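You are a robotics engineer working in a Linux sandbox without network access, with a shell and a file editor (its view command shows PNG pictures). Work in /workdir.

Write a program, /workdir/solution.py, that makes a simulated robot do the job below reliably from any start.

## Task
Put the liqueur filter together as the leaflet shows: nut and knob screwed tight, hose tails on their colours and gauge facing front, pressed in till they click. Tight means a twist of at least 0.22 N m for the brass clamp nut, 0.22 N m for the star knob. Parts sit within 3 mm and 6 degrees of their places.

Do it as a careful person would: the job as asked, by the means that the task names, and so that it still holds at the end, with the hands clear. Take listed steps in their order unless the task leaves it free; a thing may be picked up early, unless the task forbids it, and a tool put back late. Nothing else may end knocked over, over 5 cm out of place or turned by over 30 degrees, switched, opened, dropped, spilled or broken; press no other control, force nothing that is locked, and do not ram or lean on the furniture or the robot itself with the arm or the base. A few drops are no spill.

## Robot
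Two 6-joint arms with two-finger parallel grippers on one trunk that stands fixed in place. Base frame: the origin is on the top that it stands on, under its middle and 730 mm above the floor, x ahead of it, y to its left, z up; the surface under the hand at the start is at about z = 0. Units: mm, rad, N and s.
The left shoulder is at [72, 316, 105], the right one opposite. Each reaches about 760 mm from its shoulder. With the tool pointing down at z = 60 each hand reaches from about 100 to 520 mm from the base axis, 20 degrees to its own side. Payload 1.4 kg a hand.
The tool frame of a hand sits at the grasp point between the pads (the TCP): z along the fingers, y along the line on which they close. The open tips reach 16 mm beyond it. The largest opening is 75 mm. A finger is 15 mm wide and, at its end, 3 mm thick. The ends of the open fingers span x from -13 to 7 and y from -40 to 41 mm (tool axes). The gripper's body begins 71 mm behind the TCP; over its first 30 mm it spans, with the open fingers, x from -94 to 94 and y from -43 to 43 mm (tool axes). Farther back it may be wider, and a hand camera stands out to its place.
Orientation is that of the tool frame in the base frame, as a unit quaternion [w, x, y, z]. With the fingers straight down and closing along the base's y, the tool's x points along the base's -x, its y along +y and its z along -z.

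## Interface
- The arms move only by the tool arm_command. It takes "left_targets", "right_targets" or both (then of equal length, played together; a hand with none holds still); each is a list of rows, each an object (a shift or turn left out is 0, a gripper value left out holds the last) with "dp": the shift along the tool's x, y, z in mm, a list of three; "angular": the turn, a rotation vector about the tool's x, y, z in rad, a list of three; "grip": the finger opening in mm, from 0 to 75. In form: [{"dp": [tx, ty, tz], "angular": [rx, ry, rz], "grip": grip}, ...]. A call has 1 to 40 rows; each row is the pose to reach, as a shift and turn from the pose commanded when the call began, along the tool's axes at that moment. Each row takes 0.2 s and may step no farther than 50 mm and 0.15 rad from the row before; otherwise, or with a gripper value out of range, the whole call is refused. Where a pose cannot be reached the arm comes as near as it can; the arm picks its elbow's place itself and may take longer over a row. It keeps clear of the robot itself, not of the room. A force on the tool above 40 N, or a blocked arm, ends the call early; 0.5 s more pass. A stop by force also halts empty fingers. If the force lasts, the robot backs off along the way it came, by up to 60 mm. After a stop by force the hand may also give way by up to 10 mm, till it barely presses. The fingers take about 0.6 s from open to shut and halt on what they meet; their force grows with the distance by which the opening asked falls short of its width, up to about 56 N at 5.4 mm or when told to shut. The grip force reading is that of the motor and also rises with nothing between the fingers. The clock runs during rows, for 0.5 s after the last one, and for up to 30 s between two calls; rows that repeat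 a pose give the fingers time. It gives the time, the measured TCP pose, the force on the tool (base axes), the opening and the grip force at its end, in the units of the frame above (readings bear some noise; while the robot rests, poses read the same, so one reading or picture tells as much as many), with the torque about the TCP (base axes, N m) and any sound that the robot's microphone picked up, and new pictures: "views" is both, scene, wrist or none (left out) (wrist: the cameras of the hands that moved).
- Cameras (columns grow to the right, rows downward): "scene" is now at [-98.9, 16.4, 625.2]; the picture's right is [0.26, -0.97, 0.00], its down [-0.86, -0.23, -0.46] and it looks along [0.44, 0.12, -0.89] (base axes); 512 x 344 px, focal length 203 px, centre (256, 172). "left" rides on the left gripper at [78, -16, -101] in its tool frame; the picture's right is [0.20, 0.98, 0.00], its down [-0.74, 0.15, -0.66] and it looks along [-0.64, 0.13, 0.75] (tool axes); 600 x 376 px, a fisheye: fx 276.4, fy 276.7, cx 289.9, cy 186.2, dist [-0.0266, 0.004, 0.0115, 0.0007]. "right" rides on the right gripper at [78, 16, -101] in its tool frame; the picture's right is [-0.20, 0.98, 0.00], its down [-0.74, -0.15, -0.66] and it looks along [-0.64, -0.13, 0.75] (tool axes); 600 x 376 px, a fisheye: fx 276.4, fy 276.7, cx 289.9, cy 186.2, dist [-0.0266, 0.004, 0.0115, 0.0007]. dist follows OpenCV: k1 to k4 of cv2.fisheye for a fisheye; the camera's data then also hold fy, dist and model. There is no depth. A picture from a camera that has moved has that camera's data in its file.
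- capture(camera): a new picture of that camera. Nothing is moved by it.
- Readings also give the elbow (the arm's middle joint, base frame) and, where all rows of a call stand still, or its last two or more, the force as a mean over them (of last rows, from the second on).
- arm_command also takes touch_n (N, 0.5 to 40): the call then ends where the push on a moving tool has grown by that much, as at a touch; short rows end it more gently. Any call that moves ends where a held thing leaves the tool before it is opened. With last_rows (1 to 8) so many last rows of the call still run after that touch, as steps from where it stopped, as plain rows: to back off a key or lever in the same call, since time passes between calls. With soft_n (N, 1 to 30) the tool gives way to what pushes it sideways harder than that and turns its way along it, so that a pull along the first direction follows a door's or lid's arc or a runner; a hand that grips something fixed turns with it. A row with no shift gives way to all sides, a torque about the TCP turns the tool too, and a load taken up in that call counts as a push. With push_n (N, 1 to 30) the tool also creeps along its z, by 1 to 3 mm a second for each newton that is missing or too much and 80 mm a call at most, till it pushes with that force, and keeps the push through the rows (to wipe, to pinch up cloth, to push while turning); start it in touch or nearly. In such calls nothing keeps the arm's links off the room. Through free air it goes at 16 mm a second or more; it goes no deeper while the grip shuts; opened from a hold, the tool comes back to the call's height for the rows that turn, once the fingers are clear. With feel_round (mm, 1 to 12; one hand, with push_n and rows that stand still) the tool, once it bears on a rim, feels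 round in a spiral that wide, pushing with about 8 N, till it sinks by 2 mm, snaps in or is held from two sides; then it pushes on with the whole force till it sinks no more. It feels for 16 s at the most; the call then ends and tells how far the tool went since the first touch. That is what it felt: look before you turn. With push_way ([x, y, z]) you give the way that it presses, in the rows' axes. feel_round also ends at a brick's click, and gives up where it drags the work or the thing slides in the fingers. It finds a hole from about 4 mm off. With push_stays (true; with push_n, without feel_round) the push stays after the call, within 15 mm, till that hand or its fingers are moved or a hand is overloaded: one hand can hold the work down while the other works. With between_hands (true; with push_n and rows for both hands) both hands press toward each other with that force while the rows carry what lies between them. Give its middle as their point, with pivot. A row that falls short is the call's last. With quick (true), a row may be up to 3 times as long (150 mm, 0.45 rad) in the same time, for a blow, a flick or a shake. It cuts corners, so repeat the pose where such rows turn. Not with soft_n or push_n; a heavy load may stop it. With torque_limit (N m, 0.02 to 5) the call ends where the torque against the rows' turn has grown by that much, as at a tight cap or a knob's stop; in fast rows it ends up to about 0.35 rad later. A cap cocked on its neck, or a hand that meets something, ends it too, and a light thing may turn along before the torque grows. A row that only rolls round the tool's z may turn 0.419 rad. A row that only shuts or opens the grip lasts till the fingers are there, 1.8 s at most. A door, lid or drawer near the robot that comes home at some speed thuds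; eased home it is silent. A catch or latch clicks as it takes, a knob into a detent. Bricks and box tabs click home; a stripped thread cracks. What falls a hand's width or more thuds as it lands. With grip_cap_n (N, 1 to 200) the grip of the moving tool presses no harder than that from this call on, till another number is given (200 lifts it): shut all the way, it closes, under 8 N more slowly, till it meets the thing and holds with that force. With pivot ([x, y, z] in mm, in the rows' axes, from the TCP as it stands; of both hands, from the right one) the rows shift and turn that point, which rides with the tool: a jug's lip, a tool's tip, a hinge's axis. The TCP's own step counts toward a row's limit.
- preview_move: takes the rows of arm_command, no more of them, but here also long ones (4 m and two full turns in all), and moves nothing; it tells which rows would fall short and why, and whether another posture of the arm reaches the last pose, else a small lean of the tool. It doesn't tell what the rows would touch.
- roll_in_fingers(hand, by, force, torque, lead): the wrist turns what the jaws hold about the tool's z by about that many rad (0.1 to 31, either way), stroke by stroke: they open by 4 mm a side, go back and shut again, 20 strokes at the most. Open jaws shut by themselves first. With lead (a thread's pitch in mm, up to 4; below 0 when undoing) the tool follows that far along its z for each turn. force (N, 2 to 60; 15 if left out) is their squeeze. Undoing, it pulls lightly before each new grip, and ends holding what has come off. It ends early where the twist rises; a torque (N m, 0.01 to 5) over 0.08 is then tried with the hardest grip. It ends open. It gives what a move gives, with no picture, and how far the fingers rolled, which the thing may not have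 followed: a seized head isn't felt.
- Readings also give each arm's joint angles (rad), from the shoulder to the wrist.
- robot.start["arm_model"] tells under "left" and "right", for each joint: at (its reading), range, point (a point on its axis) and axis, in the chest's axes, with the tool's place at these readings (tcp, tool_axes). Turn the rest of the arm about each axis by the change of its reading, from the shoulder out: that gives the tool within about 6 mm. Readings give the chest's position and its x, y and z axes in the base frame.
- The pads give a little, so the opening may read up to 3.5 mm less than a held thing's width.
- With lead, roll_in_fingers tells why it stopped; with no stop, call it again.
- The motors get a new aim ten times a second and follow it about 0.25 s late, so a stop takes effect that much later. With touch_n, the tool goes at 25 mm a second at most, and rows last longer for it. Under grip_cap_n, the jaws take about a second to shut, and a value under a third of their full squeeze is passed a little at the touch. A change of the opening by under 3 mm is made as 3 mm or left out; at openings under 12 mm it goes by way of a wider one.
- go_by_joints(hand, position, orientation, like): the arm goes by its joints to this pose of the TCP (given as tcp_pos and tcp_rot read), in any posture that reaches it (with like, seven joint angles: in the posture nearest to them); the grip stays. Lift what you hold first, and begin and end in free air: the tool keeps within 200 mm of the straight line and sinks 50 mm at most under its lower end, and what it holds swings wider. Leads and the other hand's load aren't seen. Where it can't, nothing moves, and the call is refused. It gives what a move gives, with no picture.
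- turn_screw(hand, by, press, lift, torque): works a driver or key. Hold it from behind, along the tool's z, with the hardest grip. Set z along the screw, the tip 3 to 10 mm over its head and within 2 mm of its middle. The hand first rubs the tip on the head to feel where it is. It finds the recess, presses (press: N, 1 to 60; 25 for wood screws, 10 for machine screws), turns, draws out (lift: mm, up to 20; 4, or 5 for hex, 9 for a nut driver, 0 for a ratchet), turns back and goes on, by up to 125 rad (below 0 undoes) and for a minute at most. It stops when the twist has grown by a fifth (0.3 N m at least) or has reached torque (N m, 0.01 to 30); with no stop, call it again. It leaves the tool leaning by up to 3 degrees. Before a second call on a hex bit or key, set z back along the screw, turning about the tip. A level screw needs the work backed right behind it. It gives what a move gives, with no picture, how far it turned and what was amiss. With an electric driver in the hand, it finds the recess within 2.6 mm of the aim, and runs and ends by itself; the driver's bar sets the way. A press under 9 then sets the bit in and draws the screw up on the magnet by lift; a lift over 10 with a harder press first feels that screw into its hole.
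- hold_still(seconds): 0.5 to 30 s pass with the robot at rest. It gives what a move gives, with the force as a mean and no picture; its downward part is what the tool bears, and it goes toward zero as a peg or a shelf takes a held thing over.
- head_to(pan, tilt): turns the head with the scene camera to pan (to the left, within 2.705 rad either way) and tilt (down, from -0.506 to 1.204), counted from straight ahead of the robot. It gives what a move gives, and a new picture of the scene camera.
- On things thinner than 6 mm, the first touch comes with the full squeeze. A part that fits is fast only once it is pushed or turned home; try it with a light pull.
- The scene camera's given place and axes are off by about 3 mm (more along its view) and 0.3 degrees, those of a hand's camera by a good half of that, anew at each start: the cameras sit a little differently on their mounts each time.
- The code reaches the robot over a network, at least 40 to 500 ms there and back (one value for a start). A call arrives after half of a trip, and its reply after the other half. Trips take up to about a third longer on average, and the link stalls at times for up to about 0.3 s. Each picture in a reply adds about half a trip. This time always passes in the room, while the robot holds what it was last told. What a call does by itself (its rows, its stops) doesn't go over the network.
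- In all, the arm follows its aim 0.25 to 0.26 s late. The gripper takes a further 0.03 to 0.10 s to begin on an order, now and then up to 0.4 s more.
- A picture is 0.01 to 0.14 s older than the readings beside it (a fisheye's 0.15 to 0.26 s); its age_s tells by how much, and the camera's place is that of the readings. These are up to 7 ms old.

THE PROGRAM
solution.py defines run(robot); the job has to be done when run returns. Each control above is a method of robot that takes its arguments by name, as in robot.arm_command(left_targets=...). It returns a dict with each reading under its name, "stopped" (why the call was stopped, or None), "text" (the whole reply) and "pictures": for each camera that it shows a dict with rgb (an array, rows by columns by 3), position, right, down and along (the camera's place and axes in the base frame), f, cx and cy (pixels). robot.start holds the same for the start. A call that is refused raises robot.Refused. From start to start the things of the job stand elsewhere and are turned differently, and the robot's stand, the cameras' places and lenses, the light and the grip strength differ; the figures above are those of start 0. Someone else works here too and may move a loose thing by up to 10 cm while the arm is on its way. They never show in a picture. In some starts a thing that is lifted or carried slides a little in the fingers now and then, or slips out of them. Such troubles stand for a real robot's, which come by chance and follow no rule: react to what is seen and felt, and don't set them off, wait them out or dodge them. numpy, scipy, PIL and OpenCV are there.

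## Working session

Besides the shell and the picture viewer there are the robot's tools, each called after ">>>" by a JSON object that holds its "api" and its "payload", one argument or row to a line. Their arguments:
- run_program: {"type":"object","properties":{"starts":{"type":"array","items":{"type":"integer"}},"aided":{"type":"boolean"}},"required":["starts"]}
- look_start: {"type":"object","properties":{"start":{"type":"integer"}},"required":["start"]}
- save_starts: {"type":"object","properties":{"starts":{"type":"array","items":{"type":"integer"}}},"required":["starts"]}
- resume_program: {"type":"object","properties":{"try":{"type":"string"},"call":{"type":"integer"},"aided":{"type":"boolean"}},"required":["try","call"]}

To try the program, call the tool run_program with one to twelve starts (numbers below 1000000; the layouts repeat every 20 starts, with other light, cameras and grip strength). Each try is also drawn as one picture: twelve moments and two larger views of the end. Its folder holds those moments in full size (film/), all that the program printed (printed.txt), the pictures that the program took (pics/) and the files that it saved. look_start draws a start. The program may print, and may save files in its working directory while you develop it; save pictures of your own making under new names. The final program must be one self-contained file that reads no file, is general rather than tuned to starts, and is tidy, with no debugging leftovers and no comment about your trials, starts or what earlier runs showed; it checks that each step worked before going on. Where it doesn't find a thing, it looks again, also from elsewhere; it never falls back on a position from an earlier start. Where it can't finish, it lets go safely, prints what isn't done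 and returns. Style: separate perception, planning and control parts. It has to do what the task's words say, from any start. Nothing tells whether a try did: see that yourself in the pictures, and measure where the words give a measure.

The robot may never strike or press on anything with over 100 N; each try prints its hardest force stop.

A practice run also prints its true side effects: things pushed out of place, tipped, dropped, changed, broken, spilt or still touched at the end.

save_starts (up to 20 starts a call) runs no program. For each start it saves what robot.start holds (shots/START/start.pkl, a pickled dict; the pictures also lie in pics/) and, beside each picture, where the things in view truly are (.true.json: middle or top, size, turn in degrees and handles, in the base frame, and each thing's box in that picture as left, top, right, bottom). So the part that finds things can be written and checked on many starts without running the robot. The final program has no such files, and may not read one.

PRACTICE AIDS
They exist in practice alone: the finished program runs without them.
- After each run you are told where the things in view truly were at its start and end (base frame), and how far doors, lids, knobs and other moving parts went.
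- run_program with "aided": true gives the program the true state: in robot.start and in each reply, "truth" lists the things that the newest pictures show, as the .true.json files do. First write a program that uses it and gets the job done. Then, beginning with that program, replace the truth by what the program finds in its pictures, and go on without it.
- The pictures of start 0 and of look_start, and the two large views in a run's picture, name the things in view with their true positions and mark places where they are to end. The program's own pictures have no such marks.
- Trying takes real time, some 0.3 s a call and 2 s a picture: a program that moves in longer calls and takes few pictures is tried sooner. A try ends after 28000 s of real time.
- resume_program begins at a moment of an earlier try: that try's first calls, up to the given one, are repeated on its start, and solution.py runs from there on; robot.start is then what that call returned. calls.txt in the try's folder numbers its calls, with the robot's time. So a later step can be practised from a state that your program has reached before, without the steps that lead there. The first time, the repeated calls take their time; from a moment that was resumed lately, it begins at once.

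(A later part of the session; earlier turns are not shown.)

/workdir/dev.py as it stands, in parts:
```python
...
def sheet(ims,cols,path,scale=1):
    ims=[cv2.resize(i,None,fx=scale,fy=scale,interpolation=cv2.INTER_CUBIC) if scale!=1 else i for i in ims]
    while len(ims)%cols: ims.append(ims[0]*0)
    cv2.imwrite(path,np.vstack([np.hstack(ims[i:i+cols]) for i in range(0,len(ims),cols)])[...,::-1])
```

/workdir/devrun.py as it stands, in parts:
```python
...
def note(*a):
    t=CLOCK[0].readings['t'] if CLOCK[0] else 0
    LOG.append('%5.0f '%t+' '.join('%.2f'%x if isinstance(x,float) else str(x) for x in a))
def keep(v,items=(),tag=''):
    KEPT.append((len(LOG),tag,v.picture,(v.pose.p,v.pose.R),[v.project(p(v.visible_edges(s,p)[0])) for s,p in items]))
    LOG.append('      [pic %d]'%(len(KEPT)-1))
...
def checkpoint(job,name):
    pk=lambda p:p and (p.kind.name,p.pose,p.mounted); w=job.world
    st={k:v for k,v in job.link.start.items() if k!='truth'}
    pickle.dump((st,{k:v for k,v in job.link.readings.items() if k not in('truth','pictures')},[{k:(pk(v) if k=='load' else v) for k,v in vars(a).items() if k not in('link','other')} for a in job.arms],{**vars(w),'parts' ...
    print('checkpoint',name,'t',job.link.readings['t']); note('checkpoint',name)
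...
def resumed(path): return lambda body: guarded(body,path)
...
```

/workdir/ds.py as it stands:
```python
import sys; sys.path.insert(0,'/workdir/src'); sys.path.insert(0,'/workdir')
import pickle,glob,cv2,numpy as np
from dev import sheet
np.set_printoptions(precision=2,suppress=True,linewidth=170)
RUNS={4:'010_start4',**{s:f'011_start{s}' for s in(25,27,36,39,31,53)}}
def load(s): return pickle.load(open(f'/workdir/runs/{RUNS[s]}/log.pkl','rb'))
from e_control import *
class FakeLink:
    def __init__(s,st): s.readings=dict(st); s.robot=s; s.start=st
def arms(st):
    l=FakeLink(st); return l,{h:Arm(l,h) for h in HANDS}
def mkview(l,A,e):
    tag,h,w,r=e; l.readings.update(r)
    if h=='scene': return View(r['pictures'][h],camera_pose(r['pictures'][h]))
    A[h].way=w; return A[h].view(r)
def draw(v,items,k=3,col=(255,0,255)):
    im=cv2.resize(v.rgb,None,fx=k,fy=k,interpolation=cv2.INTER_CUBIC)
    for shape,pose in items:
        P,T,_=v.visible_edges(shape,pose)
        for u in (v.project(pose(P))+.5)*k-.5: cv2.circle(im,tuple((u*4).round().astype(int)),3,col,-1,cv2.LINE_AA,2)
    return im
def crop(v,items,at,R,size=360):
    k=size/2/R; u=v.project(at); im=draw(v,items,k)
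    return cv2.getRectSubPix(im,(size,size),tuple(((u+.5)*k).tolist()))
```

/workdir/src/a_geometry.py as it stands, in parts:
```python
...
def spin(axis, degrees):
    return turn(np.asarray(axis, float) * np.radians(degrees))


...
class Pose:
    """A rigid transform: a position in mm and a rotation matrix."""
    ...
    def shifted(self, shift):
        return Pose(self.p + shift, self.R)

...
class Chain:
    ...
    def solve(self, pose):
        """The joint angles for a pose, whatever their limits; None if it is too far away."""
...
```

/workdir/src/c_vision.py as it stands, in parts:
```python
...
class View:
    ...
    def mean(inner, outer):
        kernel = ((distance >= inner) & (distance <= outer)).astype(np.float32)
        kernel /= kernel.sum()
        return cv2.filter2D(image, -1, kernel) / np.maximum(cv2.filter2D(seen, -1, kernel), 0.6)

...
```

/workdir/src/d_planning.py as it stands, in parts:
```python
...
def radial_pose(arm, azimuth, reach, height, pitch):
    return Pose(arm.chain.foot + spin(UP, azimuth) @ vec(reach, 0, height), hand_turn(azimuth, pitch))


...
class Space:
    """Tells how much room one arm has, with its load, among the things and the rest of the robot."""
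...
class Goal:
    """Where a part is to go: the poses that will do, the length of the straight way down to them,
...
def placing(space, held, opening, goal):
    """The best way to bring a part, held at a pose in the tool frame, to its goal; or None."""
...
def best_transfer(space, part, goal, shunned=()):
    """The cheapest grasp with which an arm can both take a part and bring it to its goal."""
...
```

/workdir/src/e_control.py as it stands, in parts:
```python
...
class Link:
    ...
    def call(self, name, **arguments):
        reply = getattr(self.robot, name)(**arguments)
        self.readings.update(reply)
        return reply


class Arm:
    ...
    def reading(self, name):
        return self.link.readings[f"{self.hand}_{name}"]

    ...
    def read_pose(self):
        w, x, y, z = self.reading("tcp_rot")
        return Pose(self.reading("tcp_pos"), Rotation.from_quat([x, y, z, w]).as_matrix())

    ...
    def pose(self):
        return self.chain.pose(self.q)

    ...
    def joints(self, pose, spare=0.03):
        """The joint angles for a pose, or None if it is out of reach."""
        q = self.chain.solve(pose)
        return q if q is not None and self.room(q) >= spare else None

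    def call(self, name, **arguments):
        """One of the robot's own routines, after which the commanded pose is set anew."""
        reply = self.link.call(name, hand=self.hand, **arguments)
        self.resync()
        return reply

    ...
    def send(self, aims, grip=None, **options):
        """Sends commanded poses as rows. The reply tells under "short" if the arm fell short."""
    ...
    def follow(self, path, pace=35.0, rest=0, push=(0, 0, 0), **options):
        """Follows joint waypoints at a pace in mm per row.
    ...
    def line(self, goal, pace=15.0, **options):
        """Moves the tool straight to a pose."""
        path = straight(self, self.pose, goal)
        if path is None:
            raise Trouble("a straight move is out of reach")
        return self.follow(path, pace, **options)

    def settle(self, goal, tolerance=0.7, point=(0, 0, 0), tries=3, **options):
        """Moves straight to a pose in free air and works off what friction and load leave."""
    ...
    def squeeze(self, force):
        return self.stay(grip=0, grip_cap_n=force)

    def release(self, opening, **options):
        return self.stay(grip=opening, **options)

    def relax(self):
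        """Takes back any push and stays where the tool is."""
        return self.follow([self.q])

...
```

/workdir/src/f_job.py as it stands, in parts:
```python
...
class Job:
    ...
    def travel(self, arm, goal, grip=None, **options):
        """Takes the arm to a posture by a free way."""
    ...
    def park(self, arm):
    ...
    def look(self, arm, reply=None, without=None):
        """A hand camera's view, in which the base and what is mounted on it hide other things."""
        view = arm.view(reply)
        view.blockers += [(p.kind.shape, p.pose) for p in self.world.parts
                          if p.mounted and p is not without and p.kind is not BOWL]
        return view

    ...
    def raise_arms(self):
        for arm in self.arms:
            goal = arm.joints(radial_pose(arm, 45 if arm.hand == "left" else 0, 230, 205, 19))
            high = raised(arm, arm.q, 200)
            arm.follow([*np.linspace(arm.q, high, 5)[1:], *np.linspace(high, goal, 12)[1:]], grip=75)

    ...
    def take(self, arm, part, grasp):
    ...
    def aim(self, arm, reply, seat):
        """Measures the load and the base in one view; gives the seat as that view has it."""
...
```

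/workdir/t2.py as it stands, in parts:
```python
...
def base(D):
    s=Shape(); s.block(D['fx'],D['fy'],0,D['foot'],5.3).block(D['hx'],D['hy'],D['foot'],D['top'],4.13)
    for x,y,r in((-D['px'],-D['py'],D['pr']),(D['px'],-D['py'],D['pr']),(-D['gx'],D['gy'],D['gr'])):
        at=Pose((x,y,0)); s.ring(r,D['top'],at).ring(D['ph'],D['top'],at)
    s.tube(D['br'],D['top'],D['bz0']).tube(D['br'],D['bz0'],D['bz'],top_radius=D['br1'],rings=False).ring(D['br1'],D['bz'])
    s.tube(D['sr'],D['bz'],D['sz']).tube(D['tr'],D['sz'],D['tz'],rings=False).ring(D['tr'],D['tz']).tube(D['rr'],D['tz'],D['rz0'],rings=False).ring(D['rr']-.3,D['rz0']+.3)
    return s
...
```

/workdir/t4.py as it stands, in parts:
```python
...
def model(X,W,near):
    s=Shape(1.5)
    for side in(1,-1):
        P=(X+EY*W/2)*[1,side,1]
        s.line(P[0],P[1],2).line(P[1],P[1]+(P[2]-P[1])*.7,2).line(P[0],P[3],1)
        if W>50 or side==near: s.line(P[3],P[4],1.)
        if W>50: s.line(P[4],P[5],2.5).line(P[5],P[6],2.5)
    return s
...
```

```bash
cd /workdir; cat runs/031_start9/log.txt | cut -c1-200
```

```text
  846 base 0.67 0.33 [-1.8  1.   0.4 -1.   0.1  0.3]
      [pic 0]
  866 stroke -89 37.50 None [0.1, 0.9, 0.9] 0.08
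  886 stroke -89 37.80 None [1.5, 1.5, 1.6] 0.04
  907 stroke -89 37.80 None [2.4, 1.3, 1.6] 0.07
  928 stroke -89 38.10 None [2.2, 2.0, 0.7] 0.10
  948 stroke -89 38.10 None [0.3, 0.6, 0.5] 0.03
  968 stroke -89 38.10 None [0.2, -1.1, -0.3] 0.06
  989 stroke -89 37.80 None [1.5, 2.1, 1.0] 0.06
 1009 stroke -89 37.50 None [1.7, 2.4, 2.2] 0.05
 1029 stroke -89 37.50 None [0.4, -0.2, 0.3] 0.09
 1049 stroke -90 37.30 None [0.4, 2.0, 2.5] 0.07
 1070 stroke -90 37.50 None [1.9, 1.8, 2.7] 0.09
 1085 stroke 20 37.50 stopped in row 14 (right hand): the torque grew by the amount asked; the commanded pose is now the measured one [-0.9, -0.3, 0.9] 0.05
 1091 twist 29.80 -0.08 0.23 38.30
 1093 twist 28.40 -0.08 0.27 38.30
 1094 twist 26.20 -0.08 0.27 38.30
 1096 twist 25.30 -0.08 0.41 38.30
 1097 twist 23.40 -0.08 0.45 38.30
 1099 twist 21.60 -0.08 0.46 38.30
 1100 twist 19.80 -0.08 0.47 38.30
 1102 twist 18.10 -0.08 0.60 38.30
 1103 twist 16.20 -0.08 0.63 38.10
 1105 twist 14.70 -0.08 0.66 38.10
 1106 twist 13.00 -0.08 0.72 38.10
 1108 twist 11.20 -0.08 0.73 38.10
 1110 twist 9.60 -0.08 0.72 38.10
 1112 twist 7.70 -0.08 0.83 38.10
 1114 twist 6.30 -0.08 0.90 38.10
 1116 twist 4.50 -0.08 0.89 38.10
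 1118 twist 2.90 -0.08 0.94 38.10
 1120 twist 1.00 -0.08 1.01 38.10
 1123 twist -0.60 -0.08 1.05 37.80
 1125 twist -2.50 -0.08 1.06 37.80
 1127 twist -4.00 -0.08 1.14 37.80
 1129 twist -5.70 -0.08 1.15 37.80
 1131 twist -7.10 -0.08 1.23 37.80
      [pic 1]
 1138 checkpoint knobtight
```

```bash
cd /workdir; grep -il "sound\|crack\|click" runs/031_start9/trace.txt; grep " 1137.7" runs/031_start9/calls.txt; cat > solution.py <<'E'
import sys; sys.path.insert(0,"/workdir")
from devrun import *
@resumed('/workdir/runs/031_start9/knobtight.ck')
def run(job):
    w=job.world
    def one(k): return min((p for p in job.world.parts if p.kind is k and not p.mounted),key=lambda p:p.pose.p[0])
    TB=Pose((169.2,-12.4,0),spin(UP,-88))
    for kind,name in ((BLUE,'blue'),(GAUGE,'gauge')):
        k=one(kind)
        def tr(tag,r0={}):
            r=job.link.call('capture',camera=arm.hand); x=[x for x in r['truth'] if name in x['name']][0]; note(tag,x['centre'],x['yaw'],x['tilt'],x['foot_top_z'],arm.pose(k.pose.p),arm.reading('ft_force'),arm.width,r0.get('stopped'),[(a,b) for a,b in r0.items() if 'sound' in a or 'micro' in a or 'click' in str(b)[:200]])
            return vec(*x['centre'][:2],x['foot_top_z'][0]+12)
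        goal=Goal([w.base@Pose(PORTS[kind.name],spin(UP,a)) for a in (range(0,360,15) if kind.round else (0,))],24)
        cost,grasp,arm=min(((*best_transfer(Space(w,arm),k,goal),arm) for arm in job.arms),key=lambda o:o[0])
        note('plan',name,arm.hand,cost,grasp and grasp.family)
        job.park(arm.other); job.take(arm,k,grasp); tr('lifted'); arm.squeeze(200)
        way=placing(Space(w,arm),k.pose,grasp.width+10,goal); seat=way.seat
        reply=job.travel(arm,arm.joints(seat.shifted(UP*32)@k.pose.inv,0),rest=1,views='wrist')
        seat=job.aim(arm,reply,seat)
        arm.settle(seat.shifted(UP*17)@k.pose.inv,0.6,k.pose.p,3,pace=10)
        port=TB(PORTS[kind.name]); note('port',port,seat.p)
        keep(job.look(arm),[(kind.shape,arm.pose@k.pose),(BASE,w.base)])
        for i in range(2):
            c=tr('above'); arm.settle(arm.pose.shifted(port+UP*16-c),0.4,k.pose.p,3)
        tr('aligned'); keep(job.look(arm),[(kind.shape,arm.pose@k.pose),(BASE,w.base)]); checkpoint(job,name)
        P=arm.pose
        for dz in (4,8,12,16):
            tr('down%d'%dz,arm.line(P.shifted(-UP*dz),5))
        P=arm.pose
        for f in (5,10,15,20,25,30):
            r=arm.follow([arm.q],push=(0,0,-f),rest=2); c=tr('push%d'%f,r)
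            if c[2]<40.6: break
        keep(job.look(arm),[(kind.shape,arm.pose@k.pose),(BASE,w.base)])
        arm.relax(); arm.release(grasp.width+12); tr('released')
        k.pose,k.mounted,arm.load=w.base@Pose(PORTS[kind.name]),True,None; w.parts.append(k)
        arm.line(arm.pose.shifted(-arm.pose.axis*40)); checkpoint(job,name+'in')
E
```

```text
450 1137.7 s arm_command
```

>>> {"api": "resume_program", "payload": {
  "try": "031_start9",
  "call": 450,
  "aided": true
}}

```text
start 9: the program ran to its end; ended at 1288 s after 104 calls; force stops 0; side effects: none; picture: runs/032_start9/film.png
truly, at the start (base frame, mm): filter base middle [351.0, -2.0, 81.0], turned -88.0 degrees; drain disc middle [412.0, 420.0, 13.0], turned -80.0 degrees; filter pad middle [313.0, 381.0, 18.0], turned 90.0 degrees; drain disc middle [406.0, 334.0, 13.0], turned 68.0 degrees; filter pad middle [313.0, 291.0, 18.0], turned 90.0 degrees; drain disc middle [389.0, 201.0, 13.0], turned 90.0 degrees; filter pad middle [314.0, 201.0, 18.0], turned 90.0 degrees; drain disc middle [112.0, 418.0, 5.0], turned -10.0 degrees; bowl seal middle [383.0, -219.0, 19.0], turned 90.0 degrees; filter bowl middle [454.0, -325.0, 60.0], turned 15.0 degrees; brass clamp nut middle [223.0, 269.0, 15.0], turned 76.0 degrees; star knob middle [239.0, 201.0, 21.0], turned 90.0 degrees; blue hose tail middle [268.0, -211.0, 33.0], turned -90.0 degrees; yellow hose tail middle [239.0, -297.0, 20.0], turned 92.0 degrees; pressure gauge middle [268.0, -351.0, 44.0], turned -90.0 degrees; bowl board middle [353.0, -281.0, 10.0], turned -90.0 degrees
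truly, at the end (base frame, mm): filter base middle [169.0, -12.0, 81.0], turned -88.0 degrees; drain disc middle [169.0, -12.0, 99.0], turned 175.0 degrees; drain disc middle [169.0, -13.0, 85.0], turned -15.0 degrees; filter pad middle [169.0, -13.0, 78.0], turned 14.0 degrees; drain disc middle [169.0, -12.0, 71.0], turned 38.0 degrees; filter pad middle [169.0, -12.0, 92.0], turned 28.0 degrees; drain disc middle [169.0, -12.0, 57.0], turned 38.0 degrees; bowl seal middle [169.0, -12.0, 42.0], turned 73.0 degrees; filter bowl middle [169.0, -13.0, 97.0], turned 121.0 degrees; brass clamp nut middle [169.0, -12.0, 111.0], turned -23.0 degrees; star knob middle [169.0, -12.0, 163.0], turned 134.0 degrees; blue hose tail middle [145.0, 44.0, 53.0], turned -14.0 degrees; yellow hose tail middle [239.0, -298.0, 20.0], turned 1.0 degrees; disc board middle [313.0, 291.0, 11.0], turned -90.0 degrees; bowl board middle [352.0, -281.0, 10.0], turned -90.0 degrees; filter leaflet middle [605.0, 44.0, 133.0], turned -90.0 degrees
checkpoint blue t 1177.4
checkpoint bluein t 1211.0
checkpoint gauge t 1253.4
checkpoint gaugein t 1287.6
cpu 5
```

```bash
cd /workdir; cat runs/032_start9/log.txt | cut -c1-300; python3 show.py 032s9:all 4 380 90
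```

```text
 1138 plan blue right 1.83 (0, 9)
 1145 see blue tail 0.78 0.89 1.00 [ 1.4 -1.9 -2.7  1.6 -0.6  0. ]
 1145 colour 0.68
 1151 at [-0.9 -0.9 -0.2 -0.   0.2  0.1]
 1153 width 23.00 26.70
 1156 load 0.74 0.67 [-2.5 -0.7  3.7 -0.5  4.6 -0. ]
      [pic 0]
 1156 lifted [269.0, -211.0, 57.0] -90.00 0 [32.0, 81.0] [ 270.7 -209.2   39.2] [0.2, 0.6, -1.9] 23.00 None []
 1165 load 0.70 0.69 [-0.4 -0.3  0.5  0.4  0.2 -0. ]
      [pic 1]
 1165 base 0.68 0.32 [-2.7 -0.5  1.8  0.1 -0.3 -0.1]
      [pic 2]
 1169 port [142.4  66.7  40. ] [145.6  67.3  41.8]
      [pic 3]
 1169 above [140.0, 63.0, 73.0] -103.00 4 [48.0, 98.0] [144.8  67.2  58.6] [0.1, 0.5, -2.1] 23.00 None []
 1174 above [144.0, 67.0, 70.0] -103.00 4 [45.0, 95.0] [148.2  71.9  55.8] [-0.3, 1.6, -1.1] 23.00 None []
 1177 aligned [139.0, 66.0, 68.0] -103.00 4 [43.0, 93.0] [145.3  70.5  53.5] [-1.0, -1.9, -2.0] 23.00 None []
      [pic 4]
 1177 checkpoint blue
 1180 down4 [140.0, 67.0, 64.0] -103.00 4 [39.0, 90.0] [144.4  71.7  50.3] [0.3, -1.4, 1.0] 23.00 None []
 1182 down8 [140.0, 67.0, 64.0] -103.00 4 [39.0, 90.0] [143.9  71.3  50.1] [-0.7, 0.9, 2.8] 23.00 None []
 1184 down12 [140.0, 67.0, 64.0] -103.00 4 [39.0, 90.0] [143.7  71.3  49.9] [-0.2, 2.7, 7.0] 23.00 None []
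 1186 down16 [140.0, 67.0, 64.0] -103.00 4 [39.0, 90.0] [143.7  71.3  49.7] [-0.3, 0.9, 8.3] 23.00 None []
 1189 push5 [140.0, 67.0, 64.0] -103.00 4 [39.0, 90.0] [143.1  71.4  49.7] [0.5, 2.0, 7.6] 23.00 None []
 1192 push10 [140.0, 67.0, 64.0] -103.00 4 [39.0, 90.0] [143.   71.1  49.2] [-0.6, 0.4, 8.9] 23.00 None []
 1195 push15 [140.0, 67.0, 64.0] -103.00 4 [39.0, 90.0] [142.4  71.   48.5] [0.1, 0.6, 17.5] 23.00 None []
 1197 push20 [140.0, 67.0, 64.0] -103.00 4 [39.0, 90.0] [142.6  71.   47.8] [-0.6, 0.3, 19.4] 23.00 None []
 1200 push25 [140.0, 67.0, 64.0] -103.00 4 [39.0, 90.0] [141.3  69.2  46.2] [0.7, -0.3, 25.3] 23.00 None []
 1203 push30 [140.0, 67.0, 64.0] -103.00 5 [39.0, 90.0] [141.   68.7  42.7] [0.3, 1.3, 28.3] 23.00 None []
      [pic 5]
 1208 released [145.0, 44.0, 53.0] -14.00 84 [36.0, 70.0] [142.9  71.4  50.2] [-0.8, -0.6, 0.6] 35.90 None []
 1211 checkpoint bluein
 1211 plan gauge right 1.21 (-10, 90)
 1218 see gauge 0.90 0.86 1.00 [-3.9  4.1 -1.1  9.   0.3  0.3]
 1218 colour 0.94
 1226 at [-0.5  0.6  0.4 -0.  -0.2  0. ]
 1228 width 43.50 32.20
 1230 load 0.63 0.86 [-0.9 -0.8  1.1  0.4  0.7  0.2]
      [pic 6]
 1230 lifted [267.0, -352.0, 68.0] -90.00 0 [33.0, 104.0] [ 264.6 -345.5   42.1] [-0.3, 0.4, -1.9] 43.50 None []
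 1240 load 0.65 0.86 [ 0.  -2.9 -0.2  4.5  0.1  0.6]
      [pic 7]
 1240 base 0.69 0.43 [-2.  -1.4  3.3 -0.1 -0.6  0.3]
      [pic 8]
 1245 port [194.4  68.5  40. ] [195.   67.6  43.5]
      [pic 9]
 1245 above [193.0, 66.0, 85.0] -88.00 4 [48.0, 122.0] [195.9  67.3  61.2] [0.7, 0.5, -0.8] 43.50 None []
 1249 above [196.0, 69.0, 81.0] -88.00 5 [43.0, 118.0] [196.8  68.6  56.3] [-2.6, -5.0, -3.1] 43.50 None []
 1253 aligned [192.0, 66.0, 80.0] -88.00 5 [43.0, 118.0] [194.   67.   56.6] [1.4, 1.9, 0.1] 43.50 None []
      [pic 10]
 1253 checkpoint gauge
 1256 down4 [191.0, 65.0, 76.0] -88.00 5 [38.0, 113.0] [193.6  66.2  52.1] [2.0, 4.2, 1.8] 43.50 None []
 1257 down8 [191.0, 65.0, 76.0] -88.00 5 [38.0, 113.0] [193.   66.8  51.9] [3.3, 1.3, 6.6] 43.50 None []
 1260 down12 [191.0, 65.0, 76.0] -88.00 5 [38.0, 113.0] [192.8  66.7  52. ] [3.1, 3.2, 7.2] 43.50 None []
 1262 down16 [191.0, 65.0, 76.0] -88.00 5 [38.0, 113.0] [192.9  66.6  51.8] [3.8, 3.4, 7.8] 43.50 None []
 1265 push5 [191.0, 65.0, 76.0] -88.00 5 [38.0, 113.0] [193.6  65.7  51.1] [0.7, 1.4, 6.9] 43.50 None []
 1268 push10 [191.0, 65.0, 76.0] -88.00 5 [38.0, 113.0] [193.4  65.4  50.4] [2.0, 2.2, 12.9] 43.50 None []
 1270 push15 [191.0, 65.0, 76.0] -88.00 5 [38.0, 113.0] [193.7  65.1  49.7] [0.8, -0.2, 15.3] 43.50 None []
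 1273 push20 [191.0, 65.0, 76.0] -88.00 5 [38.0, 113.0] [193.9  64.7  49. ] [0.6, 0.1, 19.3] 43.50 None []
 1276 push25 [191.0, 65.0, 76.0] -89.00 5 [38.0, 113.0] [193.3  63.2  47.2] [0.1, 1.1, 23.5] 43.50 None []
 1278 push30 [191.0, 65.0, 76.0] -89.00 5 [38.0, 113.0] [192.4  62.6  43.8] [0.7, 0.3, 27.7] 43.50 None []
      [pic 11]
 1285 released [392.0, 129.0, 21.0] -138.00 67 [-15.0, 57.0] [193.2  66.6  52.1] [0.5, 0.2, 0.0] 56.40 None []
 1288 checkpoint gaugein
```

View /workdir/v/a.png

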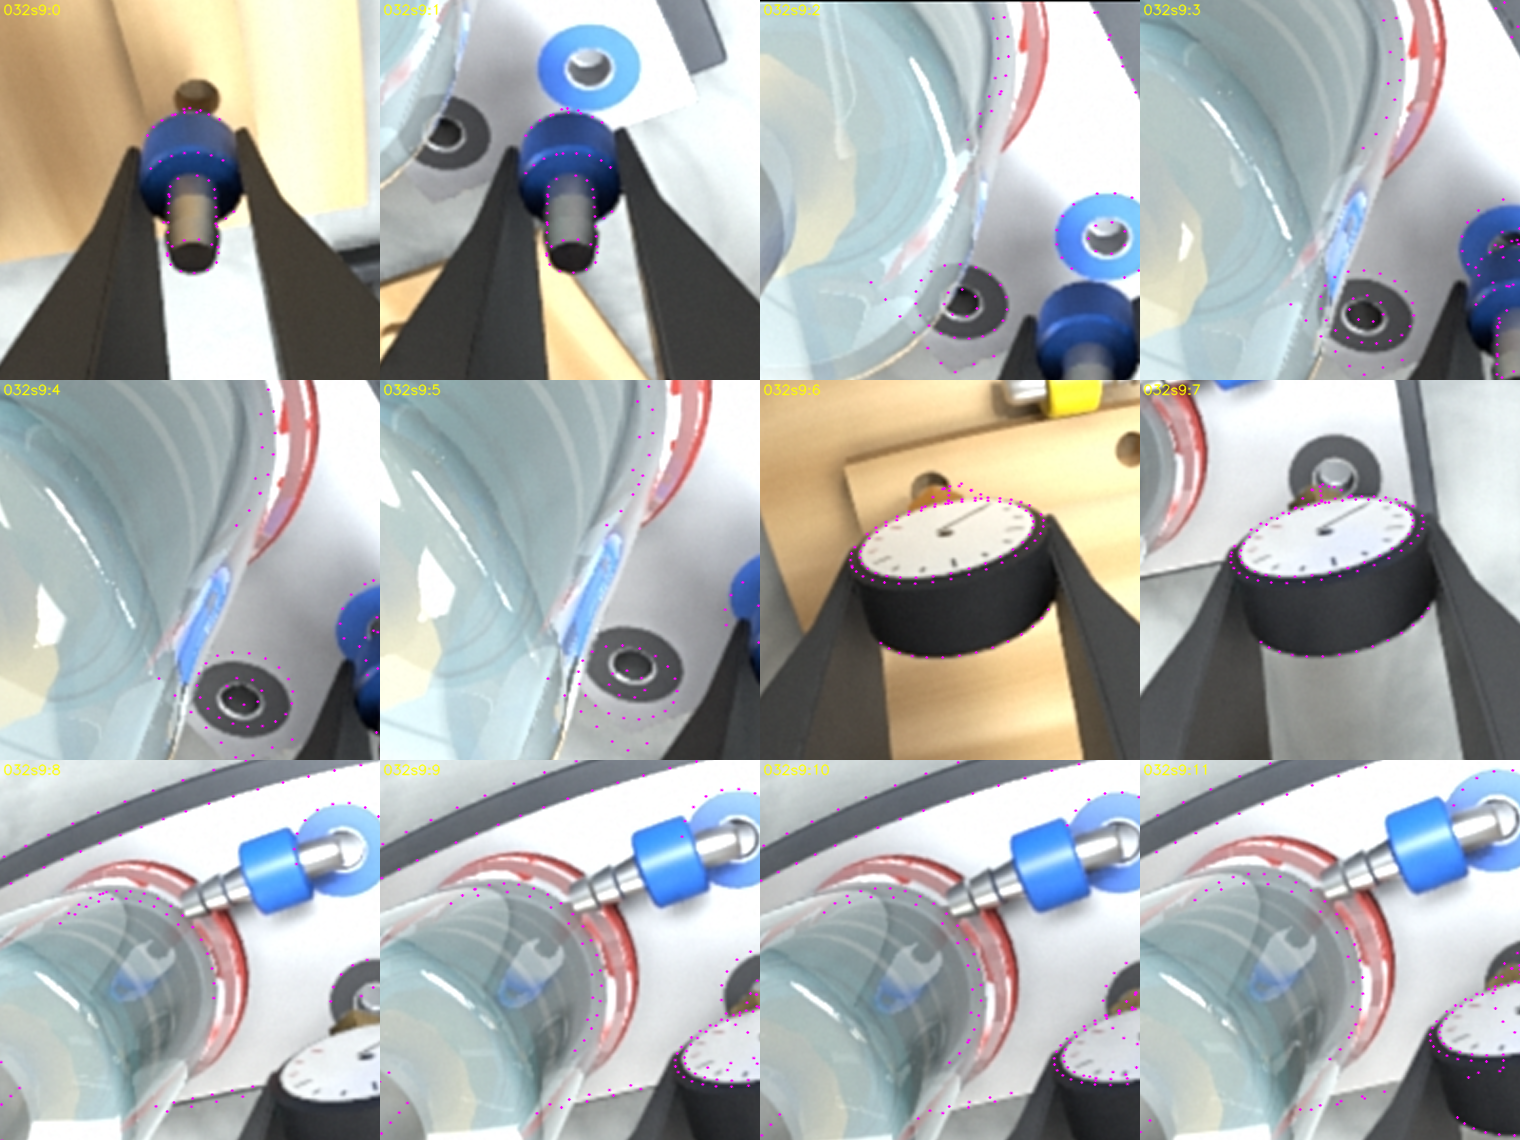

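```bash
cd /workdir; grep -v capture runs/032_start9/trace.txt | sed -n 12,40p | cut -c1-200; python3 - <<'E'
import pickle,numpy as np,glob
np.set_printoptions(precision=1,suppress=True,linewidth=220)
for f in ('runs/032_start9/lags.pkl',):
    L=pickle.load(open(f,'rb'))
    for h,t,way,lag,q,q0,g,load,rest,sag in L[4:26]:
        print(h[0],t,'want',(g-q0)*1e3,'got',(q-q0)*1e3,'lag',lag*1e3,'sag',sag*1e3,rest)
E
```

```text
12 1166.8 arm_ r n4  -> p[135.3  75.5  82.6] w23.0 g54 F[1.1 2.  0.4] T[-0.01, 0.06, 0.02]  
13 1167.9 arm_ r n1  -> p[130.   76.   83.7] w23.0 g54 F[1.9 5.6 1.5] T[-0.03, 0.04, 0.06]  
14 1169.0 arm_ r n1  -> p[131.5  75.2  83.8] w23.0 g54 F[ 0.1  0.5 -2.1] T[-0.01, 0.03, -0.01]  
17 1171.3 arm_ r n1  -> p[132.4  78.7  84.1] w23.0 g54 F[-0.2 -3.5 -1.1] T[-0.02, 0.01, 0.01]  
18 1172.4 arm_ r n1  -> p[133.   78.5  78.4] w23.0 g54 F[-0.5 -2.9 -1.7] T[0.01, -0.04, -0.03]  
19 1173.5 arm_ r n1  -> p[135.   80.1  81.2] w23.0 g54 F[-0.3  1.6 -1.1] T[-0.05, -0.01, -0.03]  
21 1175.2 arm_ r n1  -> p[133.3  81.1  79.8] w23.0 g54 F[1.  1.6 0. ] T[-0.03, -0.05, 0.03]  
22 1176.3 arm_ r n1  -> p[131.4  78.1  77.8] w23.0 g54 F[ 0.5  3.2 -0.1] T[0.0, 0.03, 0.03]  
23 1177.4 arm_ r n1  -> p[129.6  79.   78.9] w23.0 g54 F[-1.  -1.9 -2. ] T[0.02, -0.05, 0.0]  
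26 1179.9 arm_ r n1  -> p[128.7  80.1  75.1] w23.0 g54 F[ 0.3 -1.4  1. ] T[0.04, 0.03, 0.03]  
28 1181.6 arm_ r n1  -> p[131.3  79.1  74.9] w23.0 g54 F[-0.7  0.9  2.8] T[-0.01, -0.02, -0.02]  
30 1184.0 arm_ r n4  -> p[131.1  78.9  74.8] w23.0 g54 F[-0.2  2.7  7. ] T[-0.07, 0.03, -0.01]  
32 1186.5 arm_ r n5  -> p[131.1  78.9  74.6] w23.0 g54 F[-0.3  0.9  8.3] T[0.02, 0.07, -0.02]  
34 1189.1 arm_ r n6  -> p[130.6  79.   74.6] w23.0 g54 F[0.5 2.  7.6] T[0.01, 0.05, 0.0]  
36 1191.8 arm_ r n6  -> p[130.5  78.8  74.1] w23.0 g54 F[-0.6  0.4  8.9] T[-0.03, 0.05, -0.04]  
38 1194.6 arm_ r n6  -> p[129.9  78.7  73.4] w23.0 g54 F[ 0.1  0.6 17.5] T[-0.07, 0.09, 0.01]  
40 1197.3 arm_ r n6  -> p[130.1  78.7  72.7] w23.0 g54 F[-0.6  0.3 19.4] T[-0.05, 0.08, -0.02]  
42 1200.0 arm_ r n6  -> p[128.8  77.1  71. ] w23.0 g54 F[ 0.7 -0.3 25.3] T[-0.1, 0.05, 0.05]  
44 1202.7 arm_ r n6  -> p[128.6  76.7  67.5] w23.0 g54 F[ 0.3  1.3 28.3] T[-0.11, 0.09, -0.02]  
47 1207.4 arm_ r n13  -> p[129.9  79.   75. ] w23.0 g54 F[ 0.3 -2.7  2.1] T[-0.03, 0.01, 0.02]  
48 1208.5 arm_ r n1  -> p[130.3  79.   75.1] w35.9 g0 F[-0.8 -0.6  0.6] T[-0.03, 0.06, 0.03]  
50 1211.0 arm_ r n5  -> p[130.9  76.1 118.5] w35.9 g0 F[ 0.  -1.6 -1.4] T[0.07, 0.0, 0.01]  
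51 1213.4 arm_ r n6  -> p[129.9  84.6 239.5] w64.0 g0 F[-0.6 -2.4 -3.3] T[0.06, -0.05, -0.03]  
52 1218.1 arm_ r n19  -> p[ 285.5 -352.8  125.1] w64.0 g0 F[3.6 0.2 1.5] T[0.03, -0.01, -0.04]  
53 1220.5 arm_ r n6  -> p[ 271.9 -360.1   86.8] w64.0 g0 F[ 1.6 -0.9  0.8] T[-0.01, 0.04, 0.0]  
54 1221.8 arm_ r n1  -> p[ 271.7 -362.    85.6] w64.0 g0 F[-0.6  0.3  1. ] T[0.03, 0.08, -0.03]  
55 1223.8 arm_ r n5  -> p[ 267.3 -358.5   61.6] w64.0 g0 F[-1.8 -0.1  0.1] T[0.02, -0.02, 0.02]  
56 1224.9 arm_ r n1  -> p[ 267.4 -357.6   61.4] w64.0 g0 F[ 1.9 -0.8 -0.9] T[0.01, 0.05, 0.03]  
57 1226.0 arm_ r n1  -> p[ 266.5 -356.3   62. ] w64.0 g0 F[ 1.9 -1.2  0.8] T[0.05, -0.02, 0.05]  
r 1150.1 want [  3.8 -11.5  10.6  -8.2   0.2   0.4] got [  8.1 -13.   17.2  -9.7   3.1   0.9] lag [  0.5 -12.4   9.  -10.8  -2.7  -6.3] sag [ 1.5 -5.4  6.6 -5.8  5.1 -0.6] 0
r 1151.2 want [-4.2  1.6 -6.6  1.5 -2.8 -0.5] got [-6.1  0.1 -4.4  4.  -4.3 -3.5] lag [ -4.7   6.1 -11.3  -0.3  -1.3  -3.6] sag [-2.9 -3.9 -0.  -4.3  2.3 -1.3] 0
r 1155.5 want [ -0.2 -29.7 -77.  106.8   0.   -0.2] got [ -2.6 -27.5 -74.8  97.4  -1.2  -1.1] lag [ -4.2 -14.6 -11.2  11.6  -1.5  -5.7] sag [-2.9 -3.9 -0.  -4.3  2.3 -1.3] 1
r 1161.9 want [ 787.3 -271.8 -639.4   72.6    4.2  988.3] got [ 764.7 -274.4 -639.    71.4   -5.6  974.2] lag [22.7 -9.7 -9.4  3.4  6.8 17.6] sag [-2.9 -3.9 -0.  -4.3  2.3 -1.3] 0
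r 1164.8 want [  24.1  863.4 -203.9  101.8   21.7   47. ] got [  12.5  860.1 -210.2  101.7   18.1   31.2] lag [11.9  7.9 -2.8  2.4 10.8 19.3] sag [-2.9 -3.9 -0.  -4.3  2.3 -1.3] 1
r 1166.8 want [ 17.9  -8.8  74.3 -61.9   2.6  24.3] got [  7.1  -2.1  70.  -61.1   2.   15.4] lag [ 11.1 -19.1  13.3 -11.5   7.9  12.3] sag [-2.9 -3.9 -0.  -4.3  2.3 -1.3] 0
r 1167.9 want [10.8 -6.7  4.3 -0.8  0.6  8.8] got [13.3 -5.3  3.3 -0.7  1.5 10.4] lag [  8.5 -20.5  14.3 -11.5   7.   10.7] sag [  7.7 -10.6   4.3  -5.    2.9   7.3] 0
r 1169.0 want [-2.5 -1.4  1.  -0.  -0.8 -1.5] got [ 0.6 -2.   2.5 -0.4  1.  -0.4] lag [ -1.4 -20.   12.8 -11.1  -4.8  -0.6] sag [  5.1 -12.    5.3  -5.    2.    5.7] 0
r 1171.3 want [ -4.3  17.9 -10.7  -7.2  -0.4  -4.3] got [ -0.1   0.9  -3.4 -10.4   0.6  -1.5] lag [ -2.6  13.6 -11.   -8.4  -3.9  -2.3] sag [  5.1 -12.    5.3  -5.    2.    5.7] 0
r 1172.4 want [-4.2 17.1 -7.3  3.1 -0.9 -2.8] got [-1.7 19.8 -6.2  3.9 -0.6 -1.9] lag [ -5.2  10.8 -12.2   3.9  -4.3  -3.4] sag [ 0.8  5.1 -2.  -1.9  1.1  2.7] 0
r 1173.5 want [-2.5 -2.8 -1.1 -0.8 -0.3 -0.9] got [-4.5 -0.3 -9.5  3.2 -0.9 -1.3] lag [ -3.4  -8.7  -3.8 -13.1  -3.7  -3.1] sag [-1.8  2.3 -3.2 -2.6  0.7  1.6] 0
r 1175.2 want [ 3.6 -2.2  7.3 -5.   0.3  3.6] got [-1.9  1.8  1.9 -5.9 -1.   0.5] lag [  6.9 -10.2  11.2  -8.2  -2.9   9.5] sag [-1.8  2.3 -3.2 -2.6  0.7  1.6] 0
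r 1176.3 want [ 5.5 -4.   5.4  0.9  1.3  3. ] got [ 6.  -2.1 11.5  0.6  2.5  2.8] lag [  6.3 -12.    5.    5.2   5.8   9.6] sag [ 3.5 -1.7  2.2 -1.7  2.1  4.5] 0
r 1177.4 want [-0.5 -1.8 -6.2  0.3 -1.2  0.2] got [ 4.2 -2.1 -0.4 -0.5  3.2  2.7] lag [  1.4 -11.7 -18.8   6.   -8.6   7. ] sag [ 2.9 -3.5 -4.  -1.3  0.8  4.6] 0
r 1179.9 want [ -0.1   1.1  14.2 -15.3  -0.   -0.1] got [  0.7  -0.3  12.9 -17.7  -4.2   2.6] lag [ 5.3  6.4  6.3 -5.4  0.1  6.8] sag [ 2.9 -3.5 -4.  -1.3  0.8  4.6] 0
r 1181.6 want [ -0.8   2.8  15.2 -12.9   4.2  -2.7] got [-0.  -2.2  4.  -2.  -2.   1.4] lag [ -1.5  10.   16.2 -18.7  12.1  -4.7] sag [ 2.9 -3.5 -4.  -1.3  0.8  4.6] 0
r 1184.0 want [ -0.8   6.5  24.7 -26.    6.3  -4.1] got [ 0.4 -6.7 10.2 -9.2 -0.3 -0.9] lag [ -1.8  18.3  19.5 -24.6  12.4  -3.8] sag [ 2.9 -3.5 -4.  -1.3  0.8  4.6] 0
r 1186.5 want [ -1.2  15.1  27.7 -31.8   6.6  -3.3] got [ 0.   0.1  0.7 -0.8  0.   0. ] lag [ -1.8  20.   32.  -38.9  12.4  -3.8] sag [ 2.9 -3.5 -4.  -1.3  0.8  4.6] 0
r 1207.4 want [0. 0. 0. 0. 0. 0.] got [ -1.  -11.4 -13.7   6.4   3.3   1.9] lag [  0.3  16.4  18.7 -14.2   2.5  -2.4] sag [ 2.9 -3.5 -4.  -1.3  0.8  4.6] 0
r 1211.0 want [   0.9  -16.7 -133.5  150.2    0.1    0.8] got [  -2.6  -17.6 -144.1  155.6    0.8    0.1] lag [  2.8 -11.1  -2.4  -0.2   5.1   0.2] sag [ 2.9 -3.5 -4.  -1.3  0.8  4.6] 0
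r 1213.4 want [   5.7  -40.1 -418.5  247.9    0.6    5.6] got [   2.1  -28.2 -450.1  260.9    5.6    6.4] lag [  9.7 -23.9  18.6  -7.8   0.7   8.7] sag [ 2.9 -3.5 -4.  -1.3  0.8  4.6] 0
r 1218.1 want [-1570.8  -329.2   929.6  -109.     15.6  -234.5] got [-1561.8  -318.8   914.8  -107.9    17.6  -224.2] lag [ -9.7 -22.4  19.8  -8.9   3.9 -10.8] sag [ 2.9 -3.5 -4.  -1.3  0.8  4.6] 1
```

```bash
cd /workdir; cat > solution.py <<'E'
import sys; sys.path.insert(0,"/workdir")
from devrun import *
@guarded
def run(job):
    job.raise_arms(); rng=np.random.default_rng(0); out=[]
    A=vec(12,24,24,16,13,14)*1e-3; S=vec(1,1,-1,1,-1,1)
    pats={'none':[0,0],
          'fast':[1.3*(-1)**i*(1-i/10) for i in range(10)]+[0],
          'slow':[(-1)**(i//2)*(1-(i//2)/9) for i in range(14)]+[0],
          'slow4':[(-1)**(i//2)*(1-(i//2)/6) for i in range(8)]+[0]}
    for arm,pose in ((job.arms[1],(0,260,205,20)),(job.arms[1],(0,440,205,27))):
        q0=arm.joints(radial_pose(arm,*pose)); arm.follow(list(np.linspace(arm.q,q0,8)[1:]))
        for name,pat in pats.items():
            for i in range(6):
                d=rng.choice([-1,1],6)*0.04; d[3]=abs(d[3])*(1 if i%2 else -1)
                r=arm.send([arm.model.pose(q0+d)]*2+[arm.model.pose(q0+d/2),arm.model.pose(q0)]+[arm.model.pose(q0+A*S*a) for a in pat])
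                out.append((pose,name,np.sign(d),q0-arm.model.solve(arm.read_pose),arm.read_pose.p-arm.model.pose(q0).p,r['short']))
            L=np.array([o[3] for o in out[-6:]])*1e3; P=np.array([o[4] for o in out[-6:]])
            print(pose[1],name,'mean',L.mean(0),'sd',L.std(0),'tcp sd',P.std(0),any(o[5] for o in out[-6:]))
    pickle.dump(out,open('dith.pkl','wb'))
E
```

```text
(no output)
```

>>> {"api": "run_program", "payload": {
  "starts": [9,13]
}}

```text
start 9: the program ran to its end; ended at 182 s after 52 calls; force stops 0; side effects: none; picture: runs/033_start9/film.png
truly, at the start (base frame, mm): filter base middle [351.0, -2.0, 81.0], turned -88.0 degrees; drain disc middle [412.0, 420.0, 13.0], turned -80.0 degrees; filter pad middle [313.0, 381.0, 18.0], turned 90.0 degrees; drain disc middle [406.0, 334.0, 13.0], turned 68.0 degrees; filter pad middle [313.0, 291.0, 18.0], turned 90.0 degrees; drain disc middle [389.0, 201.0, 13.0], turned 90.0 degrees; filter pad middle [314.0, 201.0, 18.0], turned 90.0 degrees; drain disc middle [112.0, 418.0, 5.0], turned -10.0 degrees; bowl seal middle [383.0, -219.0, 19.0], turned 90.0 degrees; filter bowl middle [454.0, -325.0, 60.0], turned 15.0 degrees; brass clamp nut middle [223.0, 269.0, 15.0], turned 76.0 degrees; star knob middle [239.0, 201.0, 21.0], turned 90.0 degrees; blue hose tail middle [268.0, -211.0, 33.0], turned -90.0 degrees; yellow hose tail middle [239.0, -297.0, 20.0], turned 92.0 degrees; pressure gauge middle [268.0, -351.0, 44.0], turned -90.0 degrees; bowl board middle [353.0, -281.0, 10.0], turned -90.0 degrees
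truly, at the end (base frame, mm): filter base middle [351.0, -2.0, 81.0], turned -88.0 degrees; drain disc middle [412.0, 420.0, 13.0], turned -80.0 degrees; filter pad middle [313.0, 381.0, 18.0], turned 90.0 degrees; drain disc middle [406.0, 334.0, 13.0], turned 68.0 degrees; filter pad middle [313.0, 291.0, 18.0], turned 90.0 degrees; drain disc middle [389.0, 201.0, 13.0], turned 90.0 degrees; filter pad middle [314.0, 201.0, 18.0], turned 90.0 degrees; bowl seal middle [383.0, -219.0, 19.0], turned 90.0 degrees; filter bowl middle [454.0, -325.0, 60.0], turned 15.0 degrees; brass clamp nut middle [223.0, 269.0, 15.0], turned 76.0 degrees; star knob middle [239.0, 201.0, 21.0], turned 90.0 degrees; blue hose tail middle [268.0, -211.0, 33.0], turned -90.0 degrees; yellow hose tail middle [239.0, -297.0, 20.0], turned 92.0 degrees; pressure gauge middle [268.0, -351.0, 44.0], turned -90.0 degrees; bowl board middle [353.0, -281.0, 10.0], turned -90.0 degrees; disc board middle [313.0, 291.0, 11.0], turned -90.0 degrees
260 none mean [-3.6 -0.5 -3.9 -0.3 -3.5 -5. ] sd [4.8 9.4 7.6 5.5 9.4 7.9] tcp sd [1.1 1.8 3.6] False
260 fast mean [-2.6  0.1 -2.9 -1.1 -2.  -4.7] sd [2.7 3.2 3.2 2.6 2.3 2.2] tcp sd [0.6 0.5 0.6] False
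260 slow mean [-1.1 -0.8 -3.7  1.2 -1.7 -0.8] sd [1.3 2.4 3.9 2.7 1.5 2. ] tcp sd [0.8 0.3 0.5] False
260 slow4 mean [-0.8  1.4 -7.5  4.4 -0.2 -0.1] sd [2.1 2.4 2.8 2.7 0.8 3.1] tcp sd [0.3 0.5 0.3] False
440 none mean [ 0.1  2.   5.7 -3.1  0.7 -5.9] sd [ 4.6 17.6  7.6 12.2  5.4  6.8] tcp sd [3.  2.1 5.9] False
440 fast mean [-1.7  0.8 -4.3  0.5 -1.6 -0.6] sd [1.4 4.2 6.3 2.9 1.7 1.4] tcp sd [0.7 0.5 1.4] False
440 slow mean [-1.6 -2.1 -0.1 -1.4  0.2 -1.7] sd [0.9 3.4 6.5 2.2 2.1 2.4] tcp sd [0.8 0.2 1.8] False
440 slow4 mean [-2.3 -1.8 -4.6  0.7 -1.7 -1.9] sd [1.  1.9 3.5 2.9 1.5 2.4] tcp sd [0.5 0.5 0.7] False
cpu 0

start 13: the program ran to its end; ended at 170 s after 52 calls; force stops 0; side effects: none; picture: runs/033_start13/film.png
truly, at the start (base frame, mm): filter base middle [394.0, -189.0, 81.0], turned 95.0 degrees; drain disc middle [434.0, 204.0, 13.0], turned -97.0 degrees; filter pad middle [341.0, 202.0, 18.0], turned 89.0 degrees; drain disc middle [415.0, 111.0, 13.0], turned 89.0 degrees; filter pad middle [340.0, 112.0, 18.0], turned 89.0 degrees; drain disc middle [414.0, 21.0, 13.0], turned 89.0 degrees; filter pad middle [339.0, 22.0, 18.0], turned 89.0 degrees; drain disc middle [110.0, 131.0, 5.0], turned -129.0 degrees; bowl seal middle [356.0, -413.0, 19.0], turned 91.0 degrees; filter bowl middle [329.0, -588.0, 60.0], turned -119.0 degrees; brass clamp nut middle [265.0, 112.0, 15.0], turned 89.0 degrees; star knob middle [264.0, 22.0, 21.0], turned 89.0 degrees; blue hose tail middle [255.0, -351.0, 20.0], turned -64.0 degrees; yellow hose tail middle [243.0, -478.0, 33.0], turned -89.0 degrees; pressure gauge middle [244.0, -548.0, 44.0], turned -89.0 degrees; disc board middle [340.0, 112.0, 11.0], turned -91.0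 degrees
truly, at the end (base frame, mm): filter base middle [394.0, -189.0, 81.0], turned 95.0 degrees; drain disc middle [434.0, 204.0, 13.0], turned -97.0 degrees; filter pad middle [341.0, 202.0, 18.0], turned 89.0 degrees; drain disc middle [415.0, 111.0, 13.0], turned 89.0 degrees; filter pad middle [340.0, 112.0, 18.0], turned 89.0 degrees; drain disc middle [414.0, 21.0, 13.0], turned 89.0 degrees; filter pad middle [339.0, 22.0, 18.0], turned 89.0 degrees; drain disc middle [110.0, 131.0, 5.0], turned -129.0 degrees; bowl seal middle [356.0, -413.0, 19.0], turned 91.0 degrees; filter bowl middle [329.0, -588.0, 60.0], turned -119.0 degrees; brass clamp nut middle [265.0, 112.0, 15.0], turned 89.0 degrees; star knob middle [264.0, 22.0, 21.0], turned 89.0 degrees; blue hose tail middle [255.0, -351.0, 20.0], turned -64.0 degrees; yellow hose tail middle [243.0, -478.0, 33.0], turned -89.0 degrees; pressure gauge middle [244.0, -548.0, 44.0], turned -89.0 degrees; filter leaflet middle [602.0, -194.0, 133.0], turned -87.0 degrees
260 none mean [-3.8 -4.1 -0.9  0.6 -3.3 -3.6] sd [6.8 6.3 9.  7.  5.5 5. ] tcp sd [0.9 2.1 3.5] False
260 fast mean [-2.1  1.  -3.8  3.2 -1.7  0.2] sd [1.  1.7 2.1 0.7 1.4 2.2] tcp sd [0.5 0.1 0.5] False
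260 slow mean [-1.1 -0.1 -2.3  0.5  0.2  0.2] sd [2.4 1.7 2.9 2.2 1.4 1.9] tcp sd [0.4 0.7 0.5] False
260 slow4 mean [-1.4 -0.4 -2.9  2.  -2.2 -1.4] sd [2.2 2.  2.9 2.4 1.8 1.3] tcp sd [0.4 0.4 0.5] False
440 none mean [ 0.8  4.9 -1.4  0.7  0.8 -3.1] sd [ 4.8 11.8  5.8  6.7  6.1  3.9] tcp sd [2.1 2.  5.2] False
440 fast mean [-1.9 -4.1 -3.3  1.4 -1.8 -1.2] sd [1.1 3.1 3.8 2.4 0.9 1.2] tcp sd [0.7 0.4 1.1] False
440 slow mean [ 0.1 -2.7  5.8 -4.  -0.2 -2.6] sd [1.4 3.9 7.2 3.9 1.5 1.3] tcp sd [0.8 0.5 1. ] False
440 slow4 mean [-0.4 -0.4 -5.8  3.2 -2.4  0.2] sd [1.6 3.6 7.3 5.  1.9 1.6] tcp sd [0.3 0.4 0.8] False
cpu 0
```

```bash
cd /workdir; cat fitdims.py | head -50; python3 - <<'E'
import pickle,cv2,numpy as np,sys
sys.path.insert(0,'/workdir/src')
K=pickle.load(open('/workdir/runs/032_start9/kept.pkl','rb'))
from dev import sheet
def z(i,x,y,r=50): 
    im=cv2.getRectSubPix(K[i][2]['rgb'],(2*r,2*r),(x,y)); return cv2.resize((255*(im/255.)**.75).astype(np.uint8),(500,500),interpolation=cv2.INTER_CUBIC)
def c(i,j=0): A=np.vstack(K[i][4]); return (A.min(0)+A.max(0))/2
a=c(8); b=c(1); g=c(7)
sheet([z(8,a[0]+45,a[1]-42),z(1,b[0],b[1]-15,58),z(7,g[0],g[1]-15,62)],3,'/workdir/v/a.png')
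T=pickle.load(open('truth0.pkl','rb'))
for x in (T if isinstance(T,list) else T[0]):
    if any(k in x['name'] for k in('tail','gauge','knob','nut','bowl','base')): print(x['name'],x['size'],x['centre'],x.get('foot_top_z'))
E
```

```text
from ds import *
def refine(make,D,free,obs,rounds=(3,2,2),sig=spread(20,20,10,10)):
    "obs: list of [view,pose]; alternate pose fit and Schur-reduced dimension update"
    D=dict(D)
    for span in rounds:
        S=make(D); H=np.eye(len(free))*.3; g=np.zeros(len(free)); sup=[]
        Ss=[make({**D,k:D[k]+1e-3}) for k in free]
        for o in obs:
            v=o[0]; f=v.fit(S,o[1],sig,(span+1,span)); o[1]=p=f.pose; sup.append(f.support)
            eye=p.inv(v.pose.p); PA,TA=S.edges(eye); P,T,_=v.visible_edges(S,p)
            if len(P)<10: continue
            from scipy.spatial import cKDTree
            idx=cKDTree(np.c_[PA,TA]).query(np.c_[P,T])[1]; tg,n,w=v.match(p,P,T,span)
            m=lambda X:((v.project(X)-tg)*n).sum(1); e=m(p(P)); w=w/(1+(e/(.3*span))**2)
            h=np.array([.1,.1,.1,1e-3,1e-3,1e-3]); Jp=np.stack([m(p.stepped(d)(P))-e for d in np.diag(h)],1)/h
            Jd=[]
            for s2 in Ss:
                P2=s2.edges(eye)[0]; Jd.append((m(p(P2[idx]))-e)/1e-3 if len(P2)==len(PA) else e*0)
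            Jd=np.stack(Jd,1); A=Jp.T@(Jp*w[:,None])+np.diag(sig**-2); Bm=Jp.T@(Jd*w[:,None])
            H+=Jd.T@(Jd*w[:,None])-Bm.T@np.linalg.solve(A,Bm); g+=Jd.T@(w*e)-Bm.T@np.linalg.solve(A,Jp.T@(w*e))
        d=-np.linalg.solve(H,g)
        for k,x in zip(free,d): D[k]+=float(np.clip(1.3*x,-2,2))
    print({k:round(x,2) for k,x in D.items()},'support',np.round(np.mean(sup),2),'sd',np.sqrt(np.diag(np.linalg.inv(H)))*.5)
    return D
def calibrated(s):
    cal=pickle.load(open('/workdir/dscal.pkl','rb'))[s]; st,T,log=load(s); l,A=arms(st)
    for h in HANDS: A[h].correct(*cal[h][0]); A[h].mount=Pose(*cal[h][1:])
    return T,[(e[0],e[1],mkview(l,A,e)) for e in log],Pose(*cal['base'])
filter base [230.0, 130.0, 161.0] [303.0, 155.0, 81.0] [0.0, 161.0]
bowl seal [83.0, 83.0, 5.0] [322.0, -73.0, 19.0] [16.0, 21.0]
filter bowl [82.0, 82.0, 105.0] [395.0, -250.0, 60.0] [8.0, 113.0]
brass clamp nut [37.0, 37.0, 14.0] [209.0, 435.0, 15.0] [8.0, 22.0]
star knob [40.0, 40.0, 26.0] [205.0, 345.0, 21.0] [8.0, 34.0]
blue hose tail [24.0, 24.0, 48.0] [207.0, -73.0, 33.0] [9.0, 57.0]
yellow hose tail [24.0, 24.0, 48.0] [211.0, -143.0, 33.0] [9.0, 57.0]
pressure gauge [45.0, 18.0, 71.0] [216.0, -212.0, 44.0] [9.0, 80.0]
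```

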